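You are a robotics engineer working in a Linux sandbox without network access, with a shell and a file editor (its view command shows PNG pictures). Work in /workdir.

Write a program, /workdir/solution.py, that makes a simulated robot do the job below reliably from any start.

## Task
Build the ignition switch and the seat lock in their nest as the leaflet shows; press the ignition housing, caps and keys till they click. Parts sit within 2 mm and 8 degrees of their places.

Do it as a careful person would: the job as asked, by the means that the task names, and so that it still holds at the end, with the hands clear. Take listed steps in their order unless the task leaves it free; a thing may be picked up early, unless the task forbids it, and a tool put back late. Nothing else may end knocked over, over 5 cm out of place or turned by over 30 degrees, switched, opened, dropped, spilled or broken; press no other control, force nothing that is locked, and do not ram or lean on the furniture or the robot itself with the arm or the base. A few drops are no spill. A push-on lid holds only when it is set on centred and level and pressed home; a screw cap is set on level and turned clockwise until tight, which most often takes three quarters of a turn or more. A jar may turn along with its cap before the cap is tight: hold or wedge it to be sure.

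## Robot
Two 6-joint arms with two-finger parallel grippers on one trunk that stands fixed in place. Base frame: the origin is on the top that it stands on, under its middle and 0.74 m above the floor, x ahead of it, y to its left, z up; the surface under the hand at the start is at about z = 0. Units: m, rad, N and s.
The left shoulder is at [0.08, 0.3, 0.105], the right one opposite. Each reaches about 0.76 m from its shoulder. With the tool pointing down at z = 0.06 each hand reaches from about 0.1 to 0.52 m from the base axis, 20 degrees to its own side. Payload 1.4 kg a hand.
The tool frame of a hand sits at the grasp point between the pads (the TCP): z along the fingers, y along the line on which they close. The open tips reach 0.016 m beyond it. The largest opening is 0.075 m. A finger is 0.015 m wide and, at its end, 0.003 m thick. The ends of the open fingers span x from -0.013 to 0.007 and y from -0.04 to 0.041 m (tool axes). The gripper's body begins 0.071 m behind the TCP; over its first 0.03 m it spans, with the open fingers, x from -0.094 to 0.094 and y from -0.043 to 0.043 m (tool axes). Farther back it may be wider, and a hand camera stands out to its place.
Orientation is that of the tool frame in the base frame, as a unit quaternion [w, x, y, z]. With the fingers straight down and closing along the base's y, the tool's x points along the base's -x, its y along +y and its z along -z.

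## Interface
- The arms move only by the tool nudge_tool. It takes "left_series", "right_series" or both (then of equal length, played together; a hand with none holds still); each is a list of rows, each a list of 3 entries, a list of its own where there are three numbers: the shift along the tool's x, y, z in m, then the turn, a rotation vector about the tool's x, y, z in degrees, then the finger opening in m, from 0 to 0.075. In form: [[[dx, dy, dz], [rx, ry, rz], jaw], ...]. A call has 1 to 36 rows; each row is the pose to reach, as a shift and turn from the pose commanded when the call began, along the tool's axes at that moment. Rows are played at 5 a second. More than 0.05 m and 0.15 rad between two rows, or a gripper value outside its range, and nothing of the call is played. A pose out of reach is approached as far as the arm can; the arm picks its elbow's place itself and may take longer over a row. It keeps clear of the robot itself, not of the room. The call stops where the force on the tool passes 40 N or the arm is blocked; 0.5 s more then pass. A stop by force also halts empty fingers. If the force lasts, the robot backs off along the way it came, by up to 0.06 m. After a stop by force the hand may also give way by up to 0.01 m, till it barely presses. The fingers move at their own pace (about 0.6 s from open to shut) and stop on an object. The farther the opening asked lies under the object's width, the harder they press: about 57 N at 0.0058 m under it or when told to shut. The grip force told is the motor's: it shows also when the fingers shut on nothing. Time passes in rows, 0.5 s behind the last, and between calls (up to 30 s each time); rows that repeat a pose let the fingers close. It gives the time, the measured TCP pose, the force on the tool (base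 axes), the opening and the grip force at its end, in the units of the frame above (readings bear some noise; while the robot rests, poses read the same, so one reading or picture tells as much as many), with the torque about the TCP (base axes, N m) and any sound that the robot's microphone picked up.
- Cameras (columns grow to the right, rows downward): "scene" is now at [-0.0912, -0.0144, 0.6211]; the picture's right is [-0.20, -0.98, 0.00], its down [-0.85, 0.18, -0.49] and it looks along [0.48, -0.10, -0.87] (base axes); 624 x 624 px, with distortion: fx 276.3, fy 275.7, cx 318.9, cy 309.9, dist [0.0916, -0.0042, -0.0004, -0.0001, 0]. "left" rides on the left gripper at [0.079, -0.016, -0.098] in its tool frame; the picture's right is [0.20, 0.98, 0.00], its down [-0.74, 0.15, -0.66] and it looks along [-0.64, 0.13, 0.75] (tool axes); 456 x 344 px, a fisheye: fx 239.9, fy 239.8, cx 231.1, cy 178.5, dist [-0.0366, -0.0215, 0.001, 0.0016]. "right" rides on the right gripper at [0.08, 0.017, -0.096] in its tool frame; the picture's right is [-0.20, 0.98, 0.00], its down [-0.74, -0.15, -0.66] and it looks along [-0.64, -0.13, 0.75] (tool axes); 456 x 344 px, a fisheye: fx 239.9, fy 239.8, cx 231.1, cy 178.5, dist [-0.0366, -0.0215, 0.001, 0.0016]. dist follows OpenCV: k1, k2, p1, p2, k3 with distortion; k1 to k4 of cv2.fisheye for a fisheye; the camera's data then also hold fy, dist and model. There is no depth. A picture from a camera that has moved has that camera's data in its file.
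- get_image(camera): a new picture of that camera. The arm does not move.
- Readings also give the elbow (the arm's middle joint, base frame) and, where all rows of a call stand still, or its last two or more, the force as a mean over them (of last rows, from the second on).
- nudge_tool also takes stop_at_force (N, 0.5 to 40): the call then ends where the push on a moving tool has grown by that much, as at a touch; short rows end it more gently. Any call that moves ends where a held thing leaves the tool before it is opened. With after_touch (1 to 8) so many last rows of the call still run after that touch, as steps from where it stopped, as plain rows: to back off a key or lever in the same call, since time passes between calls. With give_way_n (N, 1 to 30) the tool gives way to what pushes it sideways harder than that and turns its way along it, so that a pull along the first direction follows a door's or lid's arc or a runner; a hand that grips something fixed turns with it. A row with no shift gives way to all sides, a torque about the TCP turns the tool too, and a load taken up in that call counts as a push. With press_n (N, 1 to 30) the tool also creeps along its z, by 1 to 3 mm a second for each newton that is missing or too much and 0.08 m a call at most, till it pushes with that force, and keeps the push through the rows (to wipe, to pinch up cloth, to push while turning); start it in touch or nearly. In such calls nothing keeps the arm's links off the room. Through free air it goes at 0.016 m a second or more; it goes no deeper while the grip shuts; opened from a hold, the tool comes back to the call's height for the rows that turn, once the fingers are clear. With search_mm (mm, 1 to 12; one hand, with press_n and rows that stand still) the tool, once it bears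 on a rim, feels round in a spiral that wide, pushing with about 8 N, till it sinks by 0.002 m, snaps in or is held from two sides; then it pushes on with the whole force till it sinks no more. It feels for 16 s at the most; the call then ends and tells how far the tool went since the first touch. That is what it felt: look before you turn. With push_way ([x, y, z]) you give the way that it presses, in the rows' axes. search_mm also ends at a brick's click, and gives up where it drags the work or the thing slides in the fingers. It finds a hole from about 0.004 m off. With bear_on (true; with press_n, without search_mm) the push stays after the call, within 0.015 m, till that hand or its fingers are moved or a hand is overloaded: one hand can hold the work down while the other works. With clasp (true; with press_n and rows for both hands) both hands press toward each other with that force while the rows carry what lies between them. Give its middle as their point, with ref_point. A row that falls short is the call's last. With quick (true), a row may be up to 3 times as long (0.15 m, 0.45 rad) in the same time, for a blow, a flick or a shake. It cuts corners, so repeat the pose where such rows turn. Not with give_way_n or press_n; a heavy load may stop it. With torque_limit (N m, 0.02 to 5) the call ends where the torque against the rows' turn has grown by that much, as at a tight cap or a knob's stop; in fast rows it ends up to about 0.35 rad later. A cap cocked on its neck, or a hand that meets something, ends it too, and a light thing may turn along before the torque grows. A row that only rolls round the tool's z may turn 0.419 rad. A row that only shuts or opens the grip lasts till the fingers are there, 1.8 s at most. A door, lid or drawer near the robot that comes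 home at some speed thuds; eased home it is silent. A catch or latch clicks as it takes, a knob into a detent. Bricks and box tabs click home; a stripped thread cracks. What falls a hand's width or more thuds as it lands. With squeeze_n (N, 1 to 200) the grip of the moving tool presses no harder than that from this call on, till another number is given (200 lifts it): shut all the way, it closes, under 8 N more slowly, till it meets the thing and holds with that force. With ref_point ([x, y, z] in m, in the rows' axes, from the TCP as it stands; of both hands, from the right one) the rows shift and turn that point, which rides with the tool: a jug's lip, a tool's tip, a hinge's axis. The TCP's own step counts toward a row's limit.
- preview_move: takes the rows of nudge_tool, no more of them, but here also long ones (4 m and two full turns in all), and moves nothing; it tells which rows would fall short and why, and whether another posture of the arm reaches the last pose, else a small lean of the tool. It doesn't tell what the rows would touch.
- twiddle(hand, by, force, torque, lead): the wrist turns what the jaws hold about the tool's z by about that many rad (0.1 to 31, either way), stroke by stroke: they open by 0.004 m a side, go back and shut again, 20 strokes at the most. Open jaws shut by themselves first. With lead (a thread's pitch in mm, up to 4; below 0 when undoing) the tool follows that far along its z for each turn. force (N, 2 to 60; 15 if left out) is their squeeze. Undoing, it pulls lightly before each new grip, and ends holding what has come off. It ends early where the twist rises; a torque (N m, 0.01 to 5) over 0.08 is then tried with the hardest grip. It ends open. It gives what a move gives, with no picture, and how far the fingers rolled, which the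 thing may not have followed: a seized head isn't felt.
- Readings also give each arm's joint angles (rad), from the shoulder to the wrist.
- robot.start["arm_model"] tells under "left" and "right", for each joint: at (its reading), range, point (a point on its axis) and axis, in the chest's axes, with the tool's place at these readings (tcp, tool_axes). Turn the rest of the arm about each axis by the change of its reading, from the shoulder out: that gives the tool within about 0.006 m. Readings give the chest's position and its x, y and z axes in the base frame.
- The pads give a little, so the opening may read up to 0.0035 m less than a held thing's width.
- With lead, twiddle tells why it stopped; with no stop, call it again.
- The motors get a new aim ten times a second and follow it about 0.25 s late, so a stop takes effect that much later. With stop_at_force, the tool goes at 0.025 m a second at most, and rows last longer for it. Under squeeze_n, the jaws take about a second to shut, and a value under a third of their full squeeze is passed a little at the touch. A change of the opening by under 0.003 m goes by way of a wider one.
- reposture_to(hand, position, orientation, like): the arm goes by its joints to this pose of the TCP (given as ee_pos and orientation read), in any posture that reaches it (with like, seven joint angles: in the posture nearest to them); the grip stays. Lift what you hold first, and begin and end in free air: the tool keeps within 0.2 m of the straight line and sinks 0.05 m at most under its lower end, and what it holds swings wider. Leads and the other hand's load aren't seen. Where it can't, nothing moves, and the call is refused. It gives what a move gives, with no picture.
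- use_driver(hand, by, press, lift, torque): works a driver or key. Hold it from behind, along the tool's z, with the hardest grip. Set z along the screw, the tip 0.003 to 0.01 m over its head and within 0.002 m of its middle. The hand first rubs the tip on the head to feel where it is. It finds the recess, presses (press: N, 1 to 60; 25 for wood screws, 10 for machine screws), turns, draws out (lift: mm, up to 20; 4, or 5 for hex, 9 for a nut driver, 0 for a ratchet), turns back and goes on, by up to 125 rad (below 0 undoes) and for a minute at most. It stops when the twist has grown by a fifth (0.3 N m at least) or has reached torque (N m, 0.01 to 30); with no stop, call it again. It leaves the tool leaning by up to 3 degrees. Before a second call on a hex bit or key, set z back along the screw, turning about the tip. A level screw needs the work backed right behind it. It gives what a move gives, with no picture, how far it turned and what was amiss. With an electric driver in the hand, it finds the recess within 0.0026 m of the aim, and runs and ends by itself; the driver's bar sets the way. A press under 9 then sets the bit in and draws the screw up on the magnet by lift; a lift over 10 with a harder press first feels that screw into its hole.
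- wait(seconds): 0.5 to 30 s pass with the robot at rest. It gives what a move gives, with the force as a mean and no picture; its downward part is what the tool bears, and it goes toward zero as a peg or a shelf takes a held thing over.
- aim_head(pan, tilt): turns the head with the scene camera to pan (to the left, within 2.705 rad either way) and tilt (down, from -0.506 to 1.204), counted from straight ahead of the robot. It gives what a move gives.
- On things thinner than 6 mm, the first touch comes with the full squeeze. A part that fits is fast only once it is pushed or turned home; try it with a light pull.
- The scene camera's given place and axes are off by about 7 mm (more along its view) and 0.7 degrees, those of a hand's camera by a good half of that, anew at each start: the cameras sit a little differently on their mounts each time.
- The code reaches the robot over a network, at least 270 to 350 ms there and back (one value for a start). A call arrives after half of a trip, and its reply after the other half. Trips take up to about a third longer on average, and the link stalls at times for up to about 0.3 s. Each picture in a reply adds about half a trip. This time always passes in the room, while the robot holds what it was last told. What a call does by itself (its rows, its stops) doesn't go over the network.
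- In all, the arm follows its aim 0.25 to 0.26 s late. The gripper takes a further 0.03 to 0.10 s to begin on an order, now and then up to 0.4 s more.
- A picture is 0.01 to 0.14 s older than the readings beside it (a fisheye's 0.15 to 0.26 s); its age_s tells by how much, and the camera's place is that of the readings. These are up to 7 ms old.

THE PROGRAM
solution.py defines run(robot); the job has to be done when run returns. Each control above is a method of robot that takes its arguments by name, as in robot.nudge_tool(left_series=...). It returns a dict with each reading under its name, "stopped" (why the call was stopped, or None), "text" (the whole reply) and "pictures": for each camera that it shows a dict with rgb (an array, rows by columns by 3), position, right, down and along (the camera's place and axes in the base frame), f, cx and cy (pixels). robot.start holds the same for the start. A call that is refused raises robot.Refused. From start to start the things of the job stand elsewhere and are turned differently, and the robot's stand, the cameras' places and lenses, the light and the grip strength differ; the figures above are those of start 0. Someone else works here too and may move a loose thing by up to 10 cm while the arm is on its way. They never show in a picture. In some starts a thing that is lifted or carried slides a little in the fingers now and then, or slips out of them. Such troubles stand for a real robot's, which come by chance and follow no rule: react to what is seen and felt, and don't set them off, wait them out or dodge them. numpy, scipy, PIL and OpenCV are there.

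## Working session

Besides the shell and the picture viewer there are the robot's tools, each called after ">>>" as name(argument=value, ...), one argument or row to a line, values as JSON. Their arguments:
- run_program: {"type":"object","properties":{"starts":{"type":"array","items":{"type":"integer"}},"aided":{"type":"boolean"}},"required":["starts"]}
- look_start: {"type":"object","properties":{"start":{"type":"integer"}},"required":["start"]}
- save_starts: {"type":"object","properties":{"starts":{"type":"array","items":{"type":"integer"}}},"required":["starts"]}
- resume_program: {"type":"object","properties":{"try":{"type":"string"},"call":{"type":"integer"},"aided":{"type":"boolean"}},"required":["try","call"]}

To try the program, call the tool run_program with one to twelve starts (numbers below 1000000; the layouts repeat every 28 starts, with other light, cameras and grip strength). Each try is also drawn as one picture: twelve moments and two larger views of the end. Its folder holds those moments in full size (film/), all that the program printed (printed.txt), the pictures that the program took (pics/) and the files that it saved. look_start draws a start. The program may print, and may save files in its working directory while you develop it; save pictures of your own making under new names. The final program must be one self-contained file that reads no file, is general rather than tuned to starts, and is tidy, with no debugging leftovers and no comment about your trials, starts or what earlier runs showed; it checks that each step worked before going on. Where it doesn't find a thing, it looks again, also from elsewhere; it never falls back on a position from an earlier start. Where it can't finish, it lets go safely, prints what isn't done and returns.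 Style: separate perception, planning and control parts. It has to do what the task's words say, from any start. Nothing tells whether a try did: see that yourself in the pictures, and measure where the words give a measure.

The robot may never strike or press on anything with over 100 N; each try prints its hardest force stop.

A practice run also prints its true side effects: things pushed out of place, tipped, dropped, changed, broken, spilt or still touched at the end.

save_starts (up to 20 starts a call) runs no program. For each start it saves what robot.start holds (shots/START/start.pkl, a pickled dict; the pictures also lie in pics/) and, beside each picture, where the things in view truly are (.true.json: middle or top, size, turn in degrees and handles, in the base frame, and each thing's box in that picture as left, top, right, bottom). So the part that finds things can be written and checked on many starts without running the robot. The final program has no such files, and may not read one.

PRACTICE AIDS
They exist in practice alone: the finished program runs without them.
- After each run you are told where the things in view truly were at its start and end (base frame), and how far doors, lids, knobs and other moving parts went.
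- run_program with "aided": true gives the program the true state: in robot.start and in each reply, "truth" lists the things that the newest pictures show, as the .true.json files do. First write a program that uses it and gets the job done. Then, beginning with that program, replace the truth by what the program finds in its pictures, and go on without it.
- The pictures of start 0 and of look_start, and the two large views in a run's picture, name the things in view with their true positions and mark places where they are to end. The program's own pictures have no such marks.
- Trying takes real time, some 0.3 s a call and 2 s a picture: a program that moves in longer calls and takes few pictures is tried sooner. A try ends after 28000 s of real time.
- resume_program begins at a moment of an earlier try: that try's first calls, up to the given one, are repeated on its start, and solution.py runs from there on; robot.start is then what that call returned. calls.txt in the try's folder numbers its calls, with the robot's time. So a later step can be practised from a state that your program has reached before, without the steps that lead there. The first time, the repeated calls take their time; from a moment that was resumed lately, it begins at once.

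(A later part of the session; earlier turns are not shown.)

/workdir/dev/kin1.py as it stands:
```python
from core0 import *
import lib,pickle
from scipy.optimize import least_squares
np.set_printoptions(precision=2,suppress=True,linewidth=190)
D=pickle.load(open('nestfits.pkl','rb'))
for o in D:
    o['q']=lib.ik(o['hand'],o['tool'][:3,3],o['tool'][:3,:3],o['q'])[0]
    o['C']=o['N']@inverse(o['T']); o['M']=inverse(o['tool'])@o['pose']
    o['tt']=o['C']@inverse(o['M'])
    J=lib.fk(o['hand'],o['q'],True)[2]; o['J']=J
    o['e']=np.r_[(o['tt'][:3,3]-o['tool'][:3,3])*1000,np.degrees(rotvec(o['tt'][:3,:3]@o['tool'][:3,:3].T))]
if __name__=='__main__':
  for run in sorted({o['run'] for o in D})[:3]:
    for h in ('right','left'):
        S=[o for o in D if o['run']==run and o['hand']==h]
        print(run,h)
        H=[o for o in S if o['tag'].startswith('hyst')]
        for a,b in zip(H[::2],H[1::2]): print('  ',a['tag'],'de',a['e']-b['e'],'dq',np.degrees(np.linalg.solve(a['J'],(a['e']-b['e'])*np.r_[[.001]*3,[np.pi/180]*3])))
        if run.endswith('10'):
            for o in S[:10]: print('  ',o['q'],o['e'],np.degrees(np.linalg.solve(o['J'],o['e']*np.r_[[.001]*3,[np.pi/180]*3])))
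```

```bash
cd /workdir; ls; ls dev runs; wc -l dev/*.py
```

```text
dev
pics
runs
shots
solution.py
start0
dev:
__pycache__
a1.py
cam.py
core0.py
k0.py
kin1.py
kin2.py
kin3.py
lib.py
nestba.py
nestfit.py
nestfits.pkl
plot.py
v1.py
v2.py

runs:
003_start1
004_start0
005_start0
005_start1
006_start12
006_start20
006_start4
006_start6
007_start0
007_start11
007_start20
007_start6
008_start10
008_start14
008_start15
008_start18
008_start2
008_start3
008_start5
008_start8
    7 dev/a1.py
   38 dev/cam.py
  110 dev/core0.py
   25 dev/k0.py
   20 dev/kin1.py
   52 dev/kin2.py
   16 dev/kin3.py
   72 dev/lib.py
   68 dev/nestba.py
   32 dev/nestfit.py
   15 dev/plot.py
   16 dev/v1.py
   11 dev/v2.py
  482 total
```

```bash
cd /workdir; cat dev/lib.py; cat dev/cam.py; cat dev/core0.py
```

```text
import numpy as np, pickle, os, sys, time
from scipy.spatial.transform import Rotation as Rot
np.set_printoptions(precision=4,suppress=True,linewidth=170)
def qm(q): return Rot.from_quat([q[1],q[2],q[3],q[0]]).as_matrix()
DOWN=np.diag([-1.,1,-1])
def rz(d): return Rot.from_euler('z',d,degrees=True).as_matrix()
def ry(d): return Rot.from_euler('y',d,degrees=True).as_matrix()
def rx(d): return Rot.from_euler('x',d,degrees=True).as_matrix()
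def rv(R): return Rot.from_matrix(R).as_rotvec()
def expm(w): return Rot.from_rotvec(w).as_matrix()
Q0=np.array([0,0,np.pi/2,np.pi/2,np.pi/2,0])
LO=np.array([-2.583,-1.536,0.035,-1.536,0.035,-2.059]); HI=np.array([3.019,2.059,3.054,1.536,3.107,2.059])
def chain(h):
    s=1 if h=='left' else -1
    ax=np.array([[0,0,-s],[0,1,0],[0,1,0],[0,1,0],[s,0,0],[0,0,s]],float)
    pt=np.array([[.06,0,-.0409],[.08,0,0],[.08,0,.264],[.325,0,.324],[.3645,0,.25],[.325,0,.2147]])+[0,.3*s,.105]
    return ax,pt,np.array([.281,.3*s,.08375+.105])
def fk(h,q,jac=False):
    ax,pt,tcp=chain(h); R=np.eye(3); t=np.zeros(3); A=[];P=[]
    for i in range(6):
        A.append(R@ax[i]); P.append(R@pt[i]+t)
        Ri=expm(ax[i]*(q[i]-Q0[i])); t=t+R@(pt[i]-Ri@pt[i]); R=R@Ri
    p=R@tcp+t
    if jac:
        A=np.array(A);P=np.array(P)
        return p,R@DOWN,np.vstack([np.cross(A,p-P).T,A.T])
    return p,R@DOWN
def ik(h,p,R,q=None):
    q=np.array([0,.4,1.4,1.3,1.57,0]) if q is None else np.array(q,float)
    for i in range(60):
        p0,R0,J=fk(h,q,True); e=np.r_[p-p0,rv(R@R0.T)]
        if np.abs(e).max()<1e-7: break
        d=np.linalg.solve(J.T@J+1e-6*np.eye(6),J.T@e); q=q+d*min(1,.4/np.abs(d).max())
    return q,np.abs(e).max()<1e-4 and (q>LO).all() and (q<HI).all()
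def joints(r,h): return np.delete(np.array(r[h+'_joint angles']),2)
class Dev:
    def __init__(s,robot):
        s.robot=robot; s.r=robot.start; s.log=[]; s.jaw={h:min(.075,s.r[h+'_opening']) for h in('left','right')}
        s.cmd={h:s.pose(h) for h in('left','right')}; s.truth=s.r.get('truth')
    def pose(s,h): return np.array(s.r[h+'_ee_pos']),qm(s.r[h+'_orientation'])
    def rec(s,r,**k):
        r=dict(r); r.update(k); r['cmd']=dict(s.cmd); s.log.append(r)
        if 'clock' in r: s.r=r
        if r.get('truth'): s.truth=r['truth']
        return r
    def path(s,h,poses,tag=None,**kw):
        p0,R0=s.cmd[h]
        rows=[[list(R0.T@(p-p0)),list(np.degrees(rv(R0.T@R))),j] for p,R,j in poses]
        r=s.robot.nudge_tool(**{h+'_series':rows},**kw)
        s.cmd[h]=poses[-1][:2]; s.jaw[h]=poses[-1][2]
        if any('out of reach' in k for k in r) or r['stopped']:
            s.r=r; s.cmd[h]=s.pose(h); print('!!',r['stopped'],[v for k,v in r.items() if 'out of reach' in k])
        return s.rec(r,tag=tag,hand=h)
    def go(s,h,p,R=None,jaw=None,hold=1,step=.035,**kw):
        p0,R0=s.cmd[h]; p=np.array(p,float); R=R0 if R is None else R; jaw=s.jaw[h] if jaw is None else jaw
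        w=rv(R0.T@R); n=int(max(np.linalg.norm(p-p0)/step,np.linalg.norm(w)/.13))+1
        poses=[(p0+(p-p0)*(i+1)/n,R0@expm(w*(i+1)/n),jaw) for i in range(n)]+[(p,R,jaw)]*hold
        while poses:
            r=s.path(h,poses[:30],**kw); poses=poses[30:]
        return r
    def pic(s,c,tag=None):
        r=s.robot.get_image(camera=c); return s.rec(r,tag=tag,state={k:v for k,v in s.r.items() if k not in('pictures','state','truth','text')})
    def save(s,f='log.pkl'): pickle.dump(s.log,open(f,'wb'))
BASE={'left':np.array([.06,.3]),'right':np.array([.06,-.3])}
CAMP={'left':np.array([.0787,-.016,-.0972]),'right':np.array([.0787,.0165,-.0967])}
def view_pose(h,T,az,pitch,back,z):
    """camera at height z, `back` behind T in direction az; tool pitched by pitch"""
    R=rz(az)@ry(-pitch)@DOWN
    c=np.array([T[0]-back*np.cos(np.radians(az)),T[1]-back*np.sin(np.radians(az)),z])
    return c-R@CAMP[h],R
def radial(h,T): v=np.array(T[:2])-BASE[h]; return np.degrees(np.arctan2(v[1],v[0]))
def thing(d,name,k=0): return [t for t in d.truth if t['name']==name][k]
import numpy as np, cv2, pickle
def project(pic,P,R=None,c=None):
    R=np.array([pic['right'],pic['down'],pic['along']]).T if R is None else R; c=pic['position'] if c is None else c
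    X=(np.asarray(P,float)-c)@R; return proj_cam(pic,X)
def proj_cam(pic,X):
    k=pic['dist']; r=np.hypot(X[...,0],X[...,1])+1e-12
    if pic['model']=='fisheye':
        t=np.arctan2(r,X[...,2]); t2=t*t; s=t*(1+t2*(k[0]+t2*(k[1]+t2*(k[2]+t2*k[3]))))/r
        x,y=X[...,0]*s,X[...,1]*s
    else:
        a,b=X[...,0]/X[...,2],X[...,1]/X[...,2]; r2=a*a+b*b; s=1+r2*(k[0]+r2*(k[1]+r2*k[4]))
        x=a*s+2*k[2]*a*b+k[3]*(r2+2*a*a); y=b*s+k[2]*(r2+2*b*b)+2*k[3]*a*b
    return np.stack([pic['f']*x+pic['cx'],pic['fy']*y+pic['cy']],-1)
def virtual(pic,T,half=0.03,n=400,up=(0,0,1)):
    """pinhole view aimed at T, upright"""
    c=pic['position']; z=np.array(T)-c; D=np.linalg.norm(z); z/=D; x=np.cross(z,up); x/=np.linalg.norm(x); y=np.cross(z,x)
    g=np.linspace(-half,half,n); u,v=np.meshgrid(g,g); P=np.array(T)+u[...,None]*x+v[...,None]*y
    uv=project(pic,P).astype(np.float32)
    return cv2.remap(pic['rgb'],uv[...,0],uv[...,1],cv2.INTER_CUBIC)
def gam(im,g=0.7): return (255*(im/255.)**g).astype(np.uint8)
def sheet(ims,cols,f='/tmp/a.png',labels=None):
    ims=[np.ascontiguousarray(i) for i in ims]
    if labels:
        for i,l in zip(ims,labels): cv2.putText(i,str(l),(3,14),0,.45,(255,255,0))
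    while len(ims)%cols: ims.append(np.zeros_like(ims[0]))
    cv2.imwrite(f,np.vstack([np.hstack(ims[i:i+cols]) for i in range(0,len(ims),cols)])[...,::-1])
def pics(run):
    return [(r,k,p) for r in pickle.load(open(f'/workdir/runs/{run}/log.pkl','rb')) for k,p in r['pictures'].items()]
def ortho(pic,c,z,half=(.06,.11),res=.00025,R=None,pos=None,grid=0):
    xs=np.arange(half[0],-half[0],-res); ys=np.arange(half[1],-half[1],-res)
    X,Y=np.meshgrid(xs,ys,indexing='ij'); P=np.stack([X+c[0],Y+c[1],X*0+z],-1)
    uv=project(pic,P,R,pos).astype(np.float32); im=cv2.remap(pic['rgb'],uv[...,0],uv[...,1],cv2.INTER_CUBIC)
    if grid:
        for v in np.arange(-20,21)*grid:
            i=int(round((half[0]-v)/res)); j=int(round((half[1]-v)/res)); col=(255,0,0) if v==0 else (255,255,0)
            if 0<=i<im.shape[0]: im[i,::4]=col
            if 0<=j<im.shape[1]: im[::4,j]=col
    return im
import numpy as np, cv2
from collections import namedtuple
from scipy.spatial.transform import Rotation
MM=1e-3
def rotation(w): return Rotation.from_rotvec(w).as_matrix()
def rotvec(R): return Rotation.from_matrix(R).as_rotvec()
def frame(R=np.eye(3),p=(0,0,0)):
    T=np.eye(4); T[:3,:3]=R; T[:3,3]=p; return T
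def inverse(T): return frame(T[:3,:3].T,-T[:3,:3].T@T[:3,3])
def apply(T,P): return P@T[:3,:3].T+T[:3,3]
def unit(v): return v/np.linalg.norm(v,axis=-1,keepdims=True)
def twist(d): return frame(rotation(d[3:]),d[:3])
Solid=namedtuple('Solid','round x y a b z0 z1 top side cut')
def cyl(r,z0,z1,top,side=None,x=0,y=0,cut=False): return Solid(True,x*MM,y*MM,r*MM,r*MM,z0*MM,z1*MM,top,side or top,cut)
def box(a,b,z0,z1,top,side=None,x=0,y=0,cut=False): return Solid(False,x*MM,y*MM,a*MM,b*MM,z0*MM,z1*MM,top,side or top,cut)
class Shape:
    def __init__(self,solids,step=1.2*MM):
        self.solids=solids; self.step=step
        self.cut=np.array([s.cut for s in solids])
        self.paint=[p for s in solids for p in (s.top,s.side)]
    def cast(self,eye,rays):
        rays=np.where(np.abs(rays)<1e-9,1e-9,rays); dx,dy,dz=rays.T
        ins,outs,fin,fout=[],[],[],[]
        for s in self.solids:
            ox,oy=eye[0]-s.x,eye[1]-s.y
            if s.round:
                a=dx*dx+dy*dy; b=(ox*dx+oy*dy)/a; disc=b*b-(ox*ox+oy*oy-s.a*s.a)/a
                h=np.where(disc>0,np.sqrt(np.abs(disc)),-1.); t0,t1=-b-h,-b+h
            else:
                hx,hy=s.a/np.abs(dx),s.b/np.abs(dy)
                t0=np.maximum(-ox/dx-hx,-oy/dy-hy); t1=np.minimum(-ox/dx+hx,-oy/dy+hy)
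            m,h=((s.z0+s.z1)/2-eye[2])/dz,((s.z1-s.z0)/2+(1e-6 if s.cut else 0))/np.abs(dz)
            fin.append(t0>m-h); fout.append(t1<m+h); ins.append(np.maximum(t0,m-h)); outs.append(np.minimum(t1,m+h))
        ins,outs=np.array(ins),np.array(outs); c=self.cut
        t=np.where(c[:,None],outs,ins); side=np.where(c[:,None],fout,fin)
        within=(t[:,None]+1e-8>ins)&(t[:,None]+1e-8<outs)
        t=np.where((ins<outs)&(t>0)&within[:,~c].any(1)&~within[:,c].any(1),t,np.inf)
        k=t.argmin(0); i=np.arange(len(k)); depth=t[k,i]
        return depth,np.where(np.isfinite(depth),2*k+side[k,i],-1)
    def outlines(self,eye,counts=None):
        P,T,K=[],[],[]; N=[]
        for k,s in enumerate(self.solids):
            n=counts[k] if counts else (max(8,int(2*np.pi*s.a/self.step)),max(2,int(2*s.a/self.step)),max(2,int(2*s.b/self.step)),int((s.z1-s.z0)/self.step)); N.append(n)
            if s.round:
                a=np.arange(n[0])*2*np.pi/n[0]; p=s.a*np.c_[np.cos(a),np.sin(a)]; t=np.c_[-np.sin(a),np.cos(a)]
                v=eye[:2]-[s.x,s.y]; a=np.arctan2(v[1],v[0])+np.array([-1,1])*np.arccos(min(1,s.a/np.hypot(*v))); posts=s.a*np.c_[np.cos(a),np.sin(a)]
                if s.cut: posts=posts[:0]
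            else:
                u=((np.arange(n[1])+.5)/n[1]*2-1)*s.a; v=((np.arange(n[2])+.5)/n[2]*2-1)*s.b
                p=np.vstack([np.c_[u,0*u+s.b],np.c_[u,0*u-s.b],np.c_[0*v+s.a,v],np.c_[0*v-s.a,v]]); t=np.repeat([[1.,0],[0,1]],[2*n[1],2*n[2]],0)
                posts=np.array([[1,1],[1,-1],[-1,1],[-1,-1]])*[s.a,s.b]
            for j,z in enumerate((s.z1,s.z0) if s.z1-s.z0>.3*MM else (s.z1,)):
                P.append(np.c_[p+[s.x,s.y],np.full(len(p),z)]); T.append(np.c_[t,np.zeros(len(t))]); K.append(np.full(len(p),3*k+j))
            z=s.z0+(np.arange(n[3])+.5)/max(n[3],1)*(s.z1-s.z0)
            for q in posts:
                P.append(np.c_[0*z+q[0]+s.x,0*z+q[1]+s.y,z]); T.append(np.c_[0*z,0*z,0*z+1]); K.append(np.full(len(z),3*k+2))
        self.counts=N
        return np.vstack(P),np.vstack(T),np.concatenate(K)
    def edges(self,eye):
        P,T,K=self.outlines(eye); v=P-eye; dist=np.linalg.norm(v,axis=1); across=unit(np.cross(v,T)+1e-12)*.05*MM
        d,f=self.cast(eye,unit(np.vstack([v-across,v+across]))); d=d.reshape(2,-1); f=f.reshape(2,-1)
        name=np.array(self.paint+['mat'])[f]
        with np.errstate(invalid='ignore'):
            keep=(np.abs(d.min(0)-dist)<.4*MM)&((name[0]!=name[1])|(np.abs(d[0]-d[1])>1.5*MM))
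        return P[keep],T[keep],K[keep],name[:,keep],np.nonzero(keep)[0]
class View:
    def __init__(self,pic):
        self.pic=pic; self.rgb=pic['rgb'].astype(np.float32)
        U,_,Vt=np.linalg.svd(np.array([pic['right'],pic['down'],pic['along']]).T)
        self.pose=frame(U@Vt,pic['position']); self.f=np.array([pic['f'],pic['fy']]); self.c=np.array([pic['cx'],pic['cy']])
        k=pic['dist']; t=np.linspace(0,1.25 if pic['model']=='fisheye' else 1.1,1000)
        if pic['model']=='fisheye': self.table=t,t*np.polyval([k[3],k[2],k[1],k[0],1],t*t)
        else: r=np.tan(t); self.table=t,r*np.polyval([k[4],k[1],k[0],1],r*r)
        self.valid=np.ones(self.rgb.shape[:2],bool)
        if pic['model']=='fisheye':
            self.valid=cv2.erode((self.rgb.max(2)>0).astype(np.uint8),np.ones((7,7)))>0
    def project(self,X):
        r=np.hypot(X[...,0],X[...,1])+1e-12
        return X[...,:2]*(np.interp(np.arctan2(r,X[...,2]),*self.table,right=9)/r)[...,None]*self.f+self.c
    def rays(self,uv):
        xy=(uv-self.c)/self.f; r=np.hypot(xy[...,0],xy[...,1])+1e-12; t=np.interp(r,*self.table[::-1])
        return np.concatenate([xy*(np.sin(t)/r)[...,None],np.cos(t)[...,None]],-1)
def sample(im,uv,mode=cv2.INTER_LINEAR):
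    s=uv.shape[:-1]; m=uv.reshape(s[0],-1,2).astype(np.float32)
    return cv2.remap(im,m,None,mode).reshape(s+im.shape[2:])
def normals(view,X,Tc):
    uv=view.project(X); across=unit(np.cross(X,Tc)+1e-12)
    t=unit(view.project(X+Tc*1e-4)-uv+1e-12); n=np.c_[-t[:,1],t[:,0]]
    return uv,n*np.sign(((view.project(X+across*1e-4)-uv)*n).sum(1))[:,None]
def measure(view,uv,n,reach,sign,image=None):
    s=np.arange(-reach-1.5,reach+1.51,.5); t=np.c_[-n[:,1],n[:,0]]
    pts=uv[:,None,None]+s[:,None,None]*n[:,None,None]+np.array([-1,0,1])[:,None]*t[:,None,None]
    prof=sample(view.rgb if image is None else image,pts,cv2.INTER_CUBIC).mean(2)
    g=(prof[:,2:]-prof[:,:-2]); s=s[1:-1]
    G=np.where(sign[:,None]==0,np.linalg.norm(g,axis=2)/3**.5,g.mean(2)*sign[:,None])
    peak=(G[:,1:-1]>=G[:,2:])&(G[:,1:-1]>G[:,:-2])
    k=(np.where(peak,G[:,1:-1],0)*np.exp(-.5*(s[1:-1]/(.8*reach))**2)).argmax(1)+1; i=np.arange(len(k))
    a,b,c=G[i,k-1],G[i,k],G[i,k+1]; ok=peak[i,k-1]&(b>0)
    off=s[k]+.25*(a-c)/np.minimum(a-2*b+c,-1e-6)
    ok&=sample(view.valid.astype(np.float32),uv[:,None]+np.array([-1,0,1])[:,None]*n[:,None]*1.5).min(1)>.99
    return np.where(ok,off,0),np.where(ok,b,0)
def overlay(view,T,shape,scale=4,pad=14,im=None):
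    P,Tn,K,name,_=shape.edges(inverse(T)[:3,3]); uv=view.project(apply(T,P))
    lo=np.clip(uv.min(0)-pad,0,None).astype(int); hi=(uv.max(0)+pad).astype(int)
    im=(255*(view.rgb[lo[1]:hi[1],lo[0]:hi[0]]/255)**.7).astype(np.uint8); im=cv2.resize(im,None,fx=scale,fy=scale,interpolation=cv2.INTER_CUBIC)
    for p in (uv-lo+.5)*scale-.5: cv2.circle(im,tuple((p*16).round().astype(int)),12,(255,0,0),-1,cv2.LINE_AA,4)
    return im
def fitin(im,w,h):
    s=min(w/im.shape[1],h/im.shape[0]); im=cv2.resize(im,None,fx=s,fy=s,interpolation=cv2.INTER_AREA if s<1 else cv2.INTER_CUBIC)[:h,:w]
    o=np.zeros((h,w,3),np.uint8); o[:im.shape[0],:im.shape[1]]=im; return o
```

```bash
cd /workdir; cat dev/nestba.py dev/nestfit.py dev/kin2.py dev/kin3.py; cat solution.py; ls start0 start0/pics shots/0 shots/0/pics; cat shots/0/pics/000_scene.true.json | head -c 3000
```

```text
from core0 import *
import cam, pickle, sys
from scipy.optimize import least_squares
np.set_printoptions(precision=2,suppress=True,linewidth=170)
G=dict(bx=40,by=85,zb=3,px=30,py=70,zt=8,xi=0,yi=32,ri=14.5,tw=6,tl=23,ys=-42,rs=11,lw=4,ll=16,pin=22,rp=2.3,l1y=32,l1w=22,l2y=-42,l2w=16.5,lx=-35,lh=4,zf=3,bx0=0,sx=34,sy=79,sr=3.5,sz=4.5)
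def nest(g):
    g=type('G',(),g)
    return Shape([box(g.bx,g.by,0,g.zb,'base','baseside',x=g.bx0),box(g.px,g.py,g.zb,g.zt,'plate','wall'),
      cyl(g.ri,g.zf,g.zt,'floor','wall',x=g.xi,y=g.yi,cut=True),box(g.tl/2,g.tw,g.zf,g.zt,'floor','wall',x=g.xi-g.tl/2,y=g.yi,cut=True),
      cyl(g.rs,g.zf,g.zt,'floor','wall',x=g.xi,y=g.ys,cut=True),box(g.ll/2,g.lw,g.zf,g.zt,'floor','wall',x=g.xi+g.ll/2,y=g.ys,cut=True),
      cyl(g.rp,g.zt,26,'pin',x=g.xi,y=g.yi+g.pin),cyl(g.rp,g.zt,26,'pin',x=g.xi,y=g.yi-g.pin),
      box(g.lh,g.l1w,g.zb,g.zb+.2,'label',x=g.lx,y=g.l1y),box(g.lh,g.l2w,g.zb,g.zb+.2,'label',x=g.lx,y=g.l2y)]+
      [cyl(g.sr,g.zb,g.sz,'screw',x=a*g.sx+g.bx0,y=b*g.sy) for a in(-1,1) for b in (-1,1)],step=2*MM)
TONE=dict(mat=.55,base=.3,baseside=.25,plate=.75,wall=.55,floor=.25,pin=.7,label=.7,screw=.5)
def signs(name):
    d=np.array([TONE[n] for n in name[1]])-[TONE[n] for n in name[0]]; return np.sign(d)*(np.abs(d)>.12),np.abs(d)
def maskfingers(v):
    dark=cv2.GaussianBlur(v.rgb,(0,0),1); mat=np.median(v.rgb[10:120,100:350].reshape(-1,3),0)
    m=np.zeros(v.valid.shape,np.uint8); m[270:]=1
    for poly in FING[v.hand]: cv2.fillPoly(m,[np.array(poly)],1)
    v.valid&=cv2.dilate(m,np.ones((13,13)))==0
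R_=[[(164,150),(170,160),(182,275),(90,280),(110,230)],[(298,127),(340,175),(400,228),(370,290),(318,290),(296,135)]]
FING=dict(right=R_,left=[[(463-x,y+5) for x,y in p] for p in R_])
def coarse(v,T,sh):
    g=cv2.GaussianBlur(v.rgb.mean(2),(0,0),2); gx=cv2.Sobel(g,-1,1,0)/8*v.valid; gy=cv2.Sobel(g,-1,0,1)/8*v.valid; Gd=np.dstack([gx,gy])
    P,Tn,K,name,_=sh.edges(inverse(T)[:3,3]); s,c=signs(name); k=(c>.2); P,Tn,s=P[k][::2],Tn[k][::2],s[k][::2]; best=(-1,)
    for yaw in np.radians([-4,-2,0,2,4]):
        T1=T@frame(rotation([0,0,yaw])); X=apply(T1,P); uv,n=normals(v,X,Tn@T1[:3,:3].T)
        W=np.array([[a,b,0] for a in np.arange(-.13,.13,.01) for b in np.arange(-.13,.13,.01)]); Rs=Rotation.from_rotvec(W).as_matrix()
        d=(sample(Gd,v.project(np.einsum('hij,nj->hni',Rs,X)))*n*s[:,None]).sum(2); sc=(d/(np.abs(d)+3)).mean(1); i=sc.argmax()
        if sc[i]>best[0]: best=(sc[i],frame(Rs[i])@T1)
    return best[1]
def meas(v,T,sh,reach):
    P,Tn,K,name,idx=sh.edges(inverse(T)[:3,3]); s,c=signs(name); uv,n=normals(v,apply(T,P),Tn@T[:3,:3].T)
    off,st=measure(v,uv,n,reach,s); w=np.clip(st/12,0,1)*(c>.12)*~np.isin(K,[1,18,19,21,22])*np.where(K>=30,.3,1); k=w>.15
    return idx[k],(uv+n*off[:,None])[k],n[k],w[k],P[k],K[k]
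def refine(v,T,sh):
    for reach in (6,4,3,2,2):
        idx,uv,n,w,P,K=meas(v,T,sh,reach)
        f=lambda d:((v.project(apply(T@twist(d),P))-uv)*n).sum(1)*w
        T=T@twist(least_squares(f,np.zeros(6),loss='cauchy',f_scale=reach/6,x_scale=[1e-3]*3+[1e-2]*3).x)
    return T,np.median(np.abs(f(np.zeros(6)))),len(w)
if __name__=='__main__':
    V=[]; sh=nest(G)
    for run in ('004_start0','006_start4','006_start6','006_start12','006_start20'):
        for i,(r,k,p) in enumerate(cam.pics(run)):
            if k=='scene' or not (r.get('tag','').startswith('nest') or (run[:3]=='004' and k=='right')): continue
            key=max([t['centre'] for t in r['truth'] if t['name']=='scooter key'],key=lambda c:c[1])
            v=View(p); v.hand=k; v.run=run; maskfingers(v); v.N=frame(p=[key[0]-.043,key[1]+.223,0])
            v.T=coarse(v,inverse(v.pose)@v.N,sh); v.T,e,n=refine(v,v.T,sh); print(run,k,i,round(e,2),n)
            if e<.6: V.append(v)
    names=[k for k in G if k not in('py',)]
    for it in range(4):
        sh=nest(G); H=np.eye(len(names))*1e-2; b=np.zeros(len(names)); es=[]
        for v in V:
            v.T,e,n=refine(v,v.T,sh); es.append(e); idx,uv,n,w,P,K=meas(v,v.T,sh,2); eye=inverse(v.T)[:3,3]
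            f=lambda T,P:((v.project(apply(T,P))-uv)*n).sum(1)
            r0=f(v.T,P); w=w/np.sqrt(1+(r0/.4)**2)
            A=np.array([(f(v.T@twist(np.eye(6)[j]*1e-5),P)-r0)/1e-5 for j in range(6)]).T*w[:,None]
            B=np.array([(f(v.T,nest({**G,k:G[k]+.01}).outlines(eye,sh.counts)[0][idx])-r0)/.01 for k in names]).T*w[:,None]
            B=B-A@np.linalg.lstsq(A,B,rcond=None)[0]; H+=B.T@B; b+=B.T@(r0*w)
        d=-np.linalg.solve(H,b)
        for k,x in zip(names,d): G[k]+=x
        print(np.median(es),{k:round(float(x),2) for k,x in G.items()})
    for v in V:
        C=v.N@inverse(v.T); E=C@inverse(v.pose); tcp=v.pose[:3,3]+v.pose[:3,2]*.125
        print(v.run,v.hand,v.pose[:3,3]*1000,'dpos@tcp',(apply(E,tcp)-tcp)*1000,'drot',np.degrees(rotvec(E[:3,:3])))
    cam.sheet([fitin(overlay(v,v.T,sh),900,500) for v in (V[0],V[7],V[12],V[20])],2)
from nestba import *
import lib, os
G.update({'bx': 41.54, 'by': 87.46, 'zb': 2.72, 'px': 30.02, 'py': 70.0, 'zt': 8.66, 'xi': -0.05, 'yi': 31.94, 'ri': 15.29, 'tw': 6.44, 'tl': 24.35, 'ys': -42.02, 'rs': 11.29, 'lw': 4.45, 'll': 17.36, 'pin': 22.0, 'rp': 2.3, 'l1y': 32.01, 'l1w': 23.23, 'l2y': -42.04, 'l2w': 17.27, 'lx': -35.9, 'lh': 4.54, 'zf': 3.29, 'bx0': 0, 'sx': 35.05, 'sy': 81.0, 'sr': 3.56, 'sz': 3.83})
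def mask(v,tool,jaw):
    m=np.zeros(v.valid.shape,np.uint8); T=inverse(v.pose)@tool
    for s in (-1,1):
        P=np.array([[x,s*(jaw/2*1000+y),z] for x,y,z in [(5,0,17),(5,3,17),(-10,0,17),(-10,3,17),(6,7,0),(9,24,-40),(9,0,-40),(-40,0,-40),(9,0,-70),(9,25,-70),(-40,0,-70)]])*MM
        cv2.fillConvexPoly(m,cv2.convexHull(v.project(apply(T,P)).astype(np.int32)),1)
    m[265:]=1; v.valid&=cv2.dilate(m,np.ones((15,15)))==0
def load(run,tags):
    out=[]
    for i,(r,k,p) in enumerate(cam.pics(run)):
        if k=='scene' or (tags and not r['tag'].startswith(tags)): continue
        key=max([t['centre'] for t in r['truth'] if t['name']=='scooter key']+[[0,-9,0]],key=lambda c:c[1])
        v=View(p); v.hand=k; v.run=run; v.tag=r['tag']; st=r['state']; v.truth=r['truth']; v.i=i
        v.tool=frame(lib.qm(st[k+'_orientation']),st[k+'_ee_pos']); v.jaw=st[k+'_opening']; v.q=lib.joints(st,k); v.state=st; v.cmd=r['cmd'][k]
        out.append(v)
    return out
def nestpos(run):
    import json; s=int(run.split('start')[1])%28
    key=max([t['centre'] for t in json.load(open(f'../shots/{s}/pics/000_scene.true.json'))['things'] if t['name']=='scooter key'],key=lambda c:c[1])
    return frame(p=[key[0]-.043,key[1]+.223,0])
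if __name__=='__main__':
    sh=nest(G); out=[]
    for s in (2,3,5,8,10,14,15,18):
        run=f'008_start{s}'
        for v in load(run,('nest','hyst')):
            mask(v,v.tool,v.jaw); v.N=nestpos(run)
            v.T=coarse(v,inverse(v.pose)@v.N,sh); v.T,e,n=refine(v,v.T,sh); v.T,e,n=refine(v,v.T,sh)
            out.append(dict(run=run,i=v.i,hand=v.hand,tag=v.tag,T=v.T,N=v.N,pose=v.pose,tool=v.tool,q=v.q,e=e,n=n,cmd=v.cmd))
        print(run,np.round([o['e'] for o in out if o['run']==run],2))
    pickle.dump(out,open('nestfits.pkl','wb'))
from kin1 import *
import cam
# backlash side from history of readings
def sides(run):
    L=pickle.load(open(f'../runs/{run}/log.pkl','rb')); st={h:np.zeros(6) for h in('left','right')}; last={}; out=[]
    for r in L:
        if 'clock' in r:
            for h in st:
                q=lib.joints(r,h)
                if h in last: st[h]=np.clip(st[h]+(q-last[h])/.003,-1,1)
                last[h]=q
        for k in r['pictures']: out.append(st[k].copy() if k in st else None)
    return out
runs=sorted({o['run'] for o in D})
for run in runs:
    s=sides(run)
    for o in D:
        if o['run']==run: o['s']=s[o['i']]
def torque(h,q):
    ax,pt,tcp=lib.chain(h); R=np.eye(3); t=np.zeros(3); A=[];P=[];C=[]
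    com=np.array([[.06,0,0],[.08,0,.13],[.2,0,.32],[.35,0,.29],[.33,0,.23],[.31,0,.16]])+[0,pt[0,1],.105]; m=[.1,1.4,1.,.45,.4,.8]
    for i in range(6):
        A.append(R@ax[i]); P.append(R@pt[i]+t); Ri=lib.expm(ax[i]*(q[i]-lib.Q0[i])); t=t+R@(pt[i]-Ri@pt[i]); R=R@Ri; C.append(R@com[i]+t)
    return np.array([sum(A[i]@np.cross(C[j]-P[i],[0,0,-9.81*m[j]]) for j in range(i,6)) for i in range(6)])
for o in D: o['tau']=torque(o['hand'],o['q'])
U=np.r_[[1000]*3,[180/np.pi]*3]
def design(o):
    J=o['J']; R=o['tool'][:3,:3]; p=o['tool'][:3,3]; c=o['pose'][:3,3]; b=np.r_[lib.BASE[o['hand']],0]
    sk=lambda v:np.cross(np.eye(3),v)
    blk=dict(off=J,comp=J*o['tau'],back=J*o['s'],camp=np.vstack([R,0*R]),camr=np.vstack([-sk(p-c)@R*1,R]),basep=np.vstack([np.eye(3),np.zeros((3,3))]),baser=np.vstack([-sk(p-b),np.eye(3)]),
       gain=J*(o['q']-[.8,.5,1.3,1.2,1.57,0]),s1=J*np.sin(o['q']),c1=J*np.cos(o['q']))
    return blk
W=np.r_[[1/.25]*3,[1/.1]*3]
def fit(S,pri,show=False):
    A=np.vstack([np.hstack([design(o)[k] for k in pri])*(U*W)[:,None] for o in S]); y=np.concatenate([o['e']*W for o in S]); s=np.concatenate([np.broadcast_to(pri[k],design(S[0])[k].shape[1]) for k in pri])
    w=np.ones(len(y))
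    for it in range(4):
        H=(A.T*w)@A+np.diag(1/s**2); x=np.linalg.solve(H,(A.T*w)@y); r=y-A@x; w=np.repeat(1/(1+(r.reshape(-1,6)**2).mean(1)/4),6)
    ev=-.5*((w*r*r).sum()+(x*x/s**2).sum())-.5*np.linalg.slogdet(H)[1]-np.log(s).sum()+1.5*np.log(w).sum()
    return x,r.reshape(-1,6)/W,ev
base=dict(off=.03,back=.002,camp=.002,camr=.005,basep=.003)
if __name__=='__main__':
  for name,pri in dict(base=base,comp={**base,'comp':.005},baser={**base,'baser':.01},gain={**base,'gain':.02},sc={**base,'s1':.01,'c1':.01},cb={**base,'comp':.005,'baser':.01},all={**base,'comp':.005,'baser':.01,'gain':.02}).items():
    R=[];E=0;X=[]
    for run in runs:
        for h in ('right','left'):
            S=[o for o in D if o['run']==run and o['hand']==h]; x,r,ev=fit(S,pri); R.append(r[:10]); E+=ev; X.append(x)
    print(name,np.sqrt((np.vstack(R)**2).mean(0)),round(E))
    if name in('base','all'):
        X=np.array(X)*1000; np.set_printoptions(precision=1,linewidth=250)
        if name=='base': print(X[:,:21])
        print('mean',X[::2].mean(0),'\nmean',X[1::2].mean(0),'\nstd ',X.std(0)); np.set_printoptions(precision=2)
import kin2
from kin2 import *
d0=kin2.design
def design(o):
    b=d0(o); b['scale']=np.r_[o['C'][:3,3]-o['N'][:3,3]-[0,0,.008],0,0,0][:,None]; return b
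kin2.design=design
for name,pri in dict(scale={**base,'basep':.01,'scale':.03},sb={**base,'basep':.01,'scale':.03,'baser':.01},sbc={**base,'basep':.01,'scale':.03,'baser':.01,'comp':.005}).items():
    R=[];E=0;X=[]
    for run in runs:
        for h in ('right','left'):
            S=[o for o in D if o['run']==run and o['hand']==h]; x,r,ev=fit(S,pri); R.append(r[:10]); E+=ev; X.append(x)
    R=np.vstack(R); print(name,np.sqrt((R**2).mean(0)),np.median(np.abs(R),0)*1.48,round(E))
    X=np.array(X)*1000; np.set_printoptions(precision=1,linewidth=250)
    if name=='sb': print(X[:,12:])
    print('mean',X[::2].mean(0),'\nmean',X[1::2].mean(0),'\nstd ',X.std(0)); np.set_printoptions(precision=2)
print(np.sort(np.abs(R[:,2]))[-10:])
import sys; sys.path.insert(0,'/workdir/dev')
from lib import *
def run(robot):
    d=Dev(robot); rng=np.random.default_rng(int(abs(d.truth[0]['centre'][0])*1000))
    T=[t for t in d.truth if t['size'][2]<0.06]
    k=max([t for t in T if t['name']=='scooter key'],key=lambda t:t['centre'][1])['centre']
    N=np.array([k[0]-.043,k[1]+.223,0]); S=np.array([k[0],k[1]+.53,0])
    leaf=thing(d,'leaflet')['centre']
    def view(h,c,z,tag,spread=70,tilt=8,ahead=(0.0,0.04)):
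        for i in range(200):
            az=radial(h,c)+rng.uniform(-spread,spread)
            R=rz(az)@rx(rng.uniform(-tilt,tilt))@ry(-rng.uniform(-tilt,tilt+i*.15))@DOWN
            p=np.array([c[0],c[1],z])+rz(az)@[rng.uniform(*ahead),rng.uniform(-.015,.015),0]
            q,ok=ik(h,p,R)
            if ok and q[3]<1.5 and q[2]>.4 and p[0]<leaf[0]-.14 and np.hypot(p[0],p[1])>.15 and abs(q[0])<1.3 and ik(h,np.r_[p[:2],.1],R)[1]: break
            p=None
        if p is None: return False
        if np.linalg.norm(d.cmd[h][0][:2]-p[:2])>.06:
            if d.cmd[h][0][2]<.09: d.go(h,np.r_[d.cmd[h][0][:2],.1],hold=0)
            d.go(h,np.r_[p[:2],.1],R,hold=0)
        d.go(h,p,R,jaw=float(rng.choice([.075,.06,.045,.03,0.01])),hold=3); d.pic(h,tag=tag); return True
    for h in ('right','left'):
        o='left' if h=='right' else 'right'
        d.go(o,[.2,.42 if o=='left' else -.42,.12],rz(30 if o=='left' else -30)@DOWN)
        for i in range(9): view(h,N+[0,rng.uniform(-.04,.04),0],rng.uniform(.06,.11),'nest',tilt=12,ahead=(-.01,.04))
        if view(h,N,.07,'nest',spread=20,tilt=2):
            p0,R0=d.cmd[h]; q0=ik(h,p0,R0)[0]
            for j in (0,3,4,5):
                for s in (1,-1):
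                    q=q0.copy(); q[j]+=s*.08; d.go(h,*fk(h,q),hold=0); d.go(h,p0,R0,hold=2); d.pic(h,tag='hyst %d %d'%(j,s))
        if h=='left':
            for i in range(3): view(h,S,.08,'stand')
        for t in T:
            c=np.array(t['centre'])
            if np.linalg.norm(c[:2]-BASE[h])>np.linalg.norm(c[:2]-BASE[o]): continue
            z=t['foot_top_z'][1]
            for zz in (.105,max(.06,z+.03),max(.06,z+.03)): view(h,c,zz,t['name'],tilt=4)
        d.go(h,np.r_[d.cmd[h][0][:2],.11],hold=0)
    d.go('left',[.2,.42,.12],rz(30)@DOWN)
    robot.aim_head(pan=0,tilt=1.1); d.pic('scene',tag='scene')
    d.save()
shots/0:
pics
start.pkl

shots/0/pics:
000_left.json
000_left.png
000_left.true.json
000_right.json
000_right.png
000_right.true.json
000_scene.json
000_scene.png
000_scene.true.json

start0:
pics

start0/pics:
000_left.json
000_left.png
000_right.json
000_right.png
000_scene.json
000_scene.png
{"time_s": 0.0, "things": [{"name": "contact block", "centre": [0.387, -0.18, 0.01], "size": [0.03, 0.039, 0.019], "yaw": 18.0, "tilt": 0, "foot_top_z": [0.0, 0.019], "box": [330, 255, 344, 267]}, {"name": "seat lock housing", "centre": [0.256, -0.431, 0.015], "size": [0.042, 0.028, 0.029], "yaw": -177.0, "tilt": 0, "foot_top_z": [0.0, 0.029]}, {"name": "greased barrel", "centre": [0.188, 0.0, 0.017], "size": [0.015, 0.015, 0.034], "yaw": 46.0, "tilt": 0, "foot_top_z": [0.0, 0.034], "box": [282, 328, 289, 338]}, {"name": "greased barrel", "centre": [0.369, -0.058, 0.017], "size": [0.015, 0.015, 0.034], "yaw": 121.0, "tilt": 0, "foot_top_z": [0.0, 0.034], "box": [293, 265, 299, 276]}, {"name": "ignition housing", "centre": [0.177, 0.218, 0.015], "size": [0.059, 0.028, 0.029], "yaw": -167.0, "tilt": 0, "foot_top_z": [0.0, 0.029], "box": [183, 348, 201, 371]}, {"name":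 "black face cap", "centre": [0.34, 0.027, 0.008], "size": [0.028, 0.028, 0.016], "yaw": 103.0, "tilt": 0, "foot_top_z": [0.0, 0.016], "box": [261, 281, 273, 293]}, {"name": "silver face cap", "centre": [0.324, -0.226, 0.008], "size": [0.024, 0.024, 0.015], "yaw": 14.0, "tilt": 0, "foot_top_z": [0.0, 0.015], "box": [354, 270, 364, 280]}, {"name": "scooter key", "centre": [0.333, -0.331, 0.031], "size": [0.006, 0.024, 0.051], "yaw": -90.0, "tilt": 0, "foot_top_z": [0.006, 0.056], "box": [394, 252, 400, 262]}, {"name": "scooter key", "centre": [0.333, -0.373, 0.031], "size": [0.006, 0.024, 0.051], "yaw": -90.0, "tilt": 0, "foot_top_z": [0.006, 0.056], "box": [408, 249, 416, 260]}, {"name": "stock carton", "centre": [0.65, 0.38, 0.045], "size": [0.16, 0.12, 0.09], "yaw": -84.0, "tilt": 0, "foot_top_z": [0.0, 0.09], "box": [75, 176, 165, 244]}, {"name": "leaflet", "centre": [0.585, -0.039, 0.133], "size": [0.42, 0.193, 0.265], "yaw": -90.0, "tilt": 0, "foot_top_z": [0.0, 0.265], "box": [162, 100, 352, 255]}, {"name": "stock carton", "centre": [0.66, -0.57, 0.045], "size": [0.16, 0.12, 0.09], "yaw": -94.0, "tilt": 0, "foot_top_z": [0.0, 0.09], "box": [403, 142, 442, 194]}]}
```

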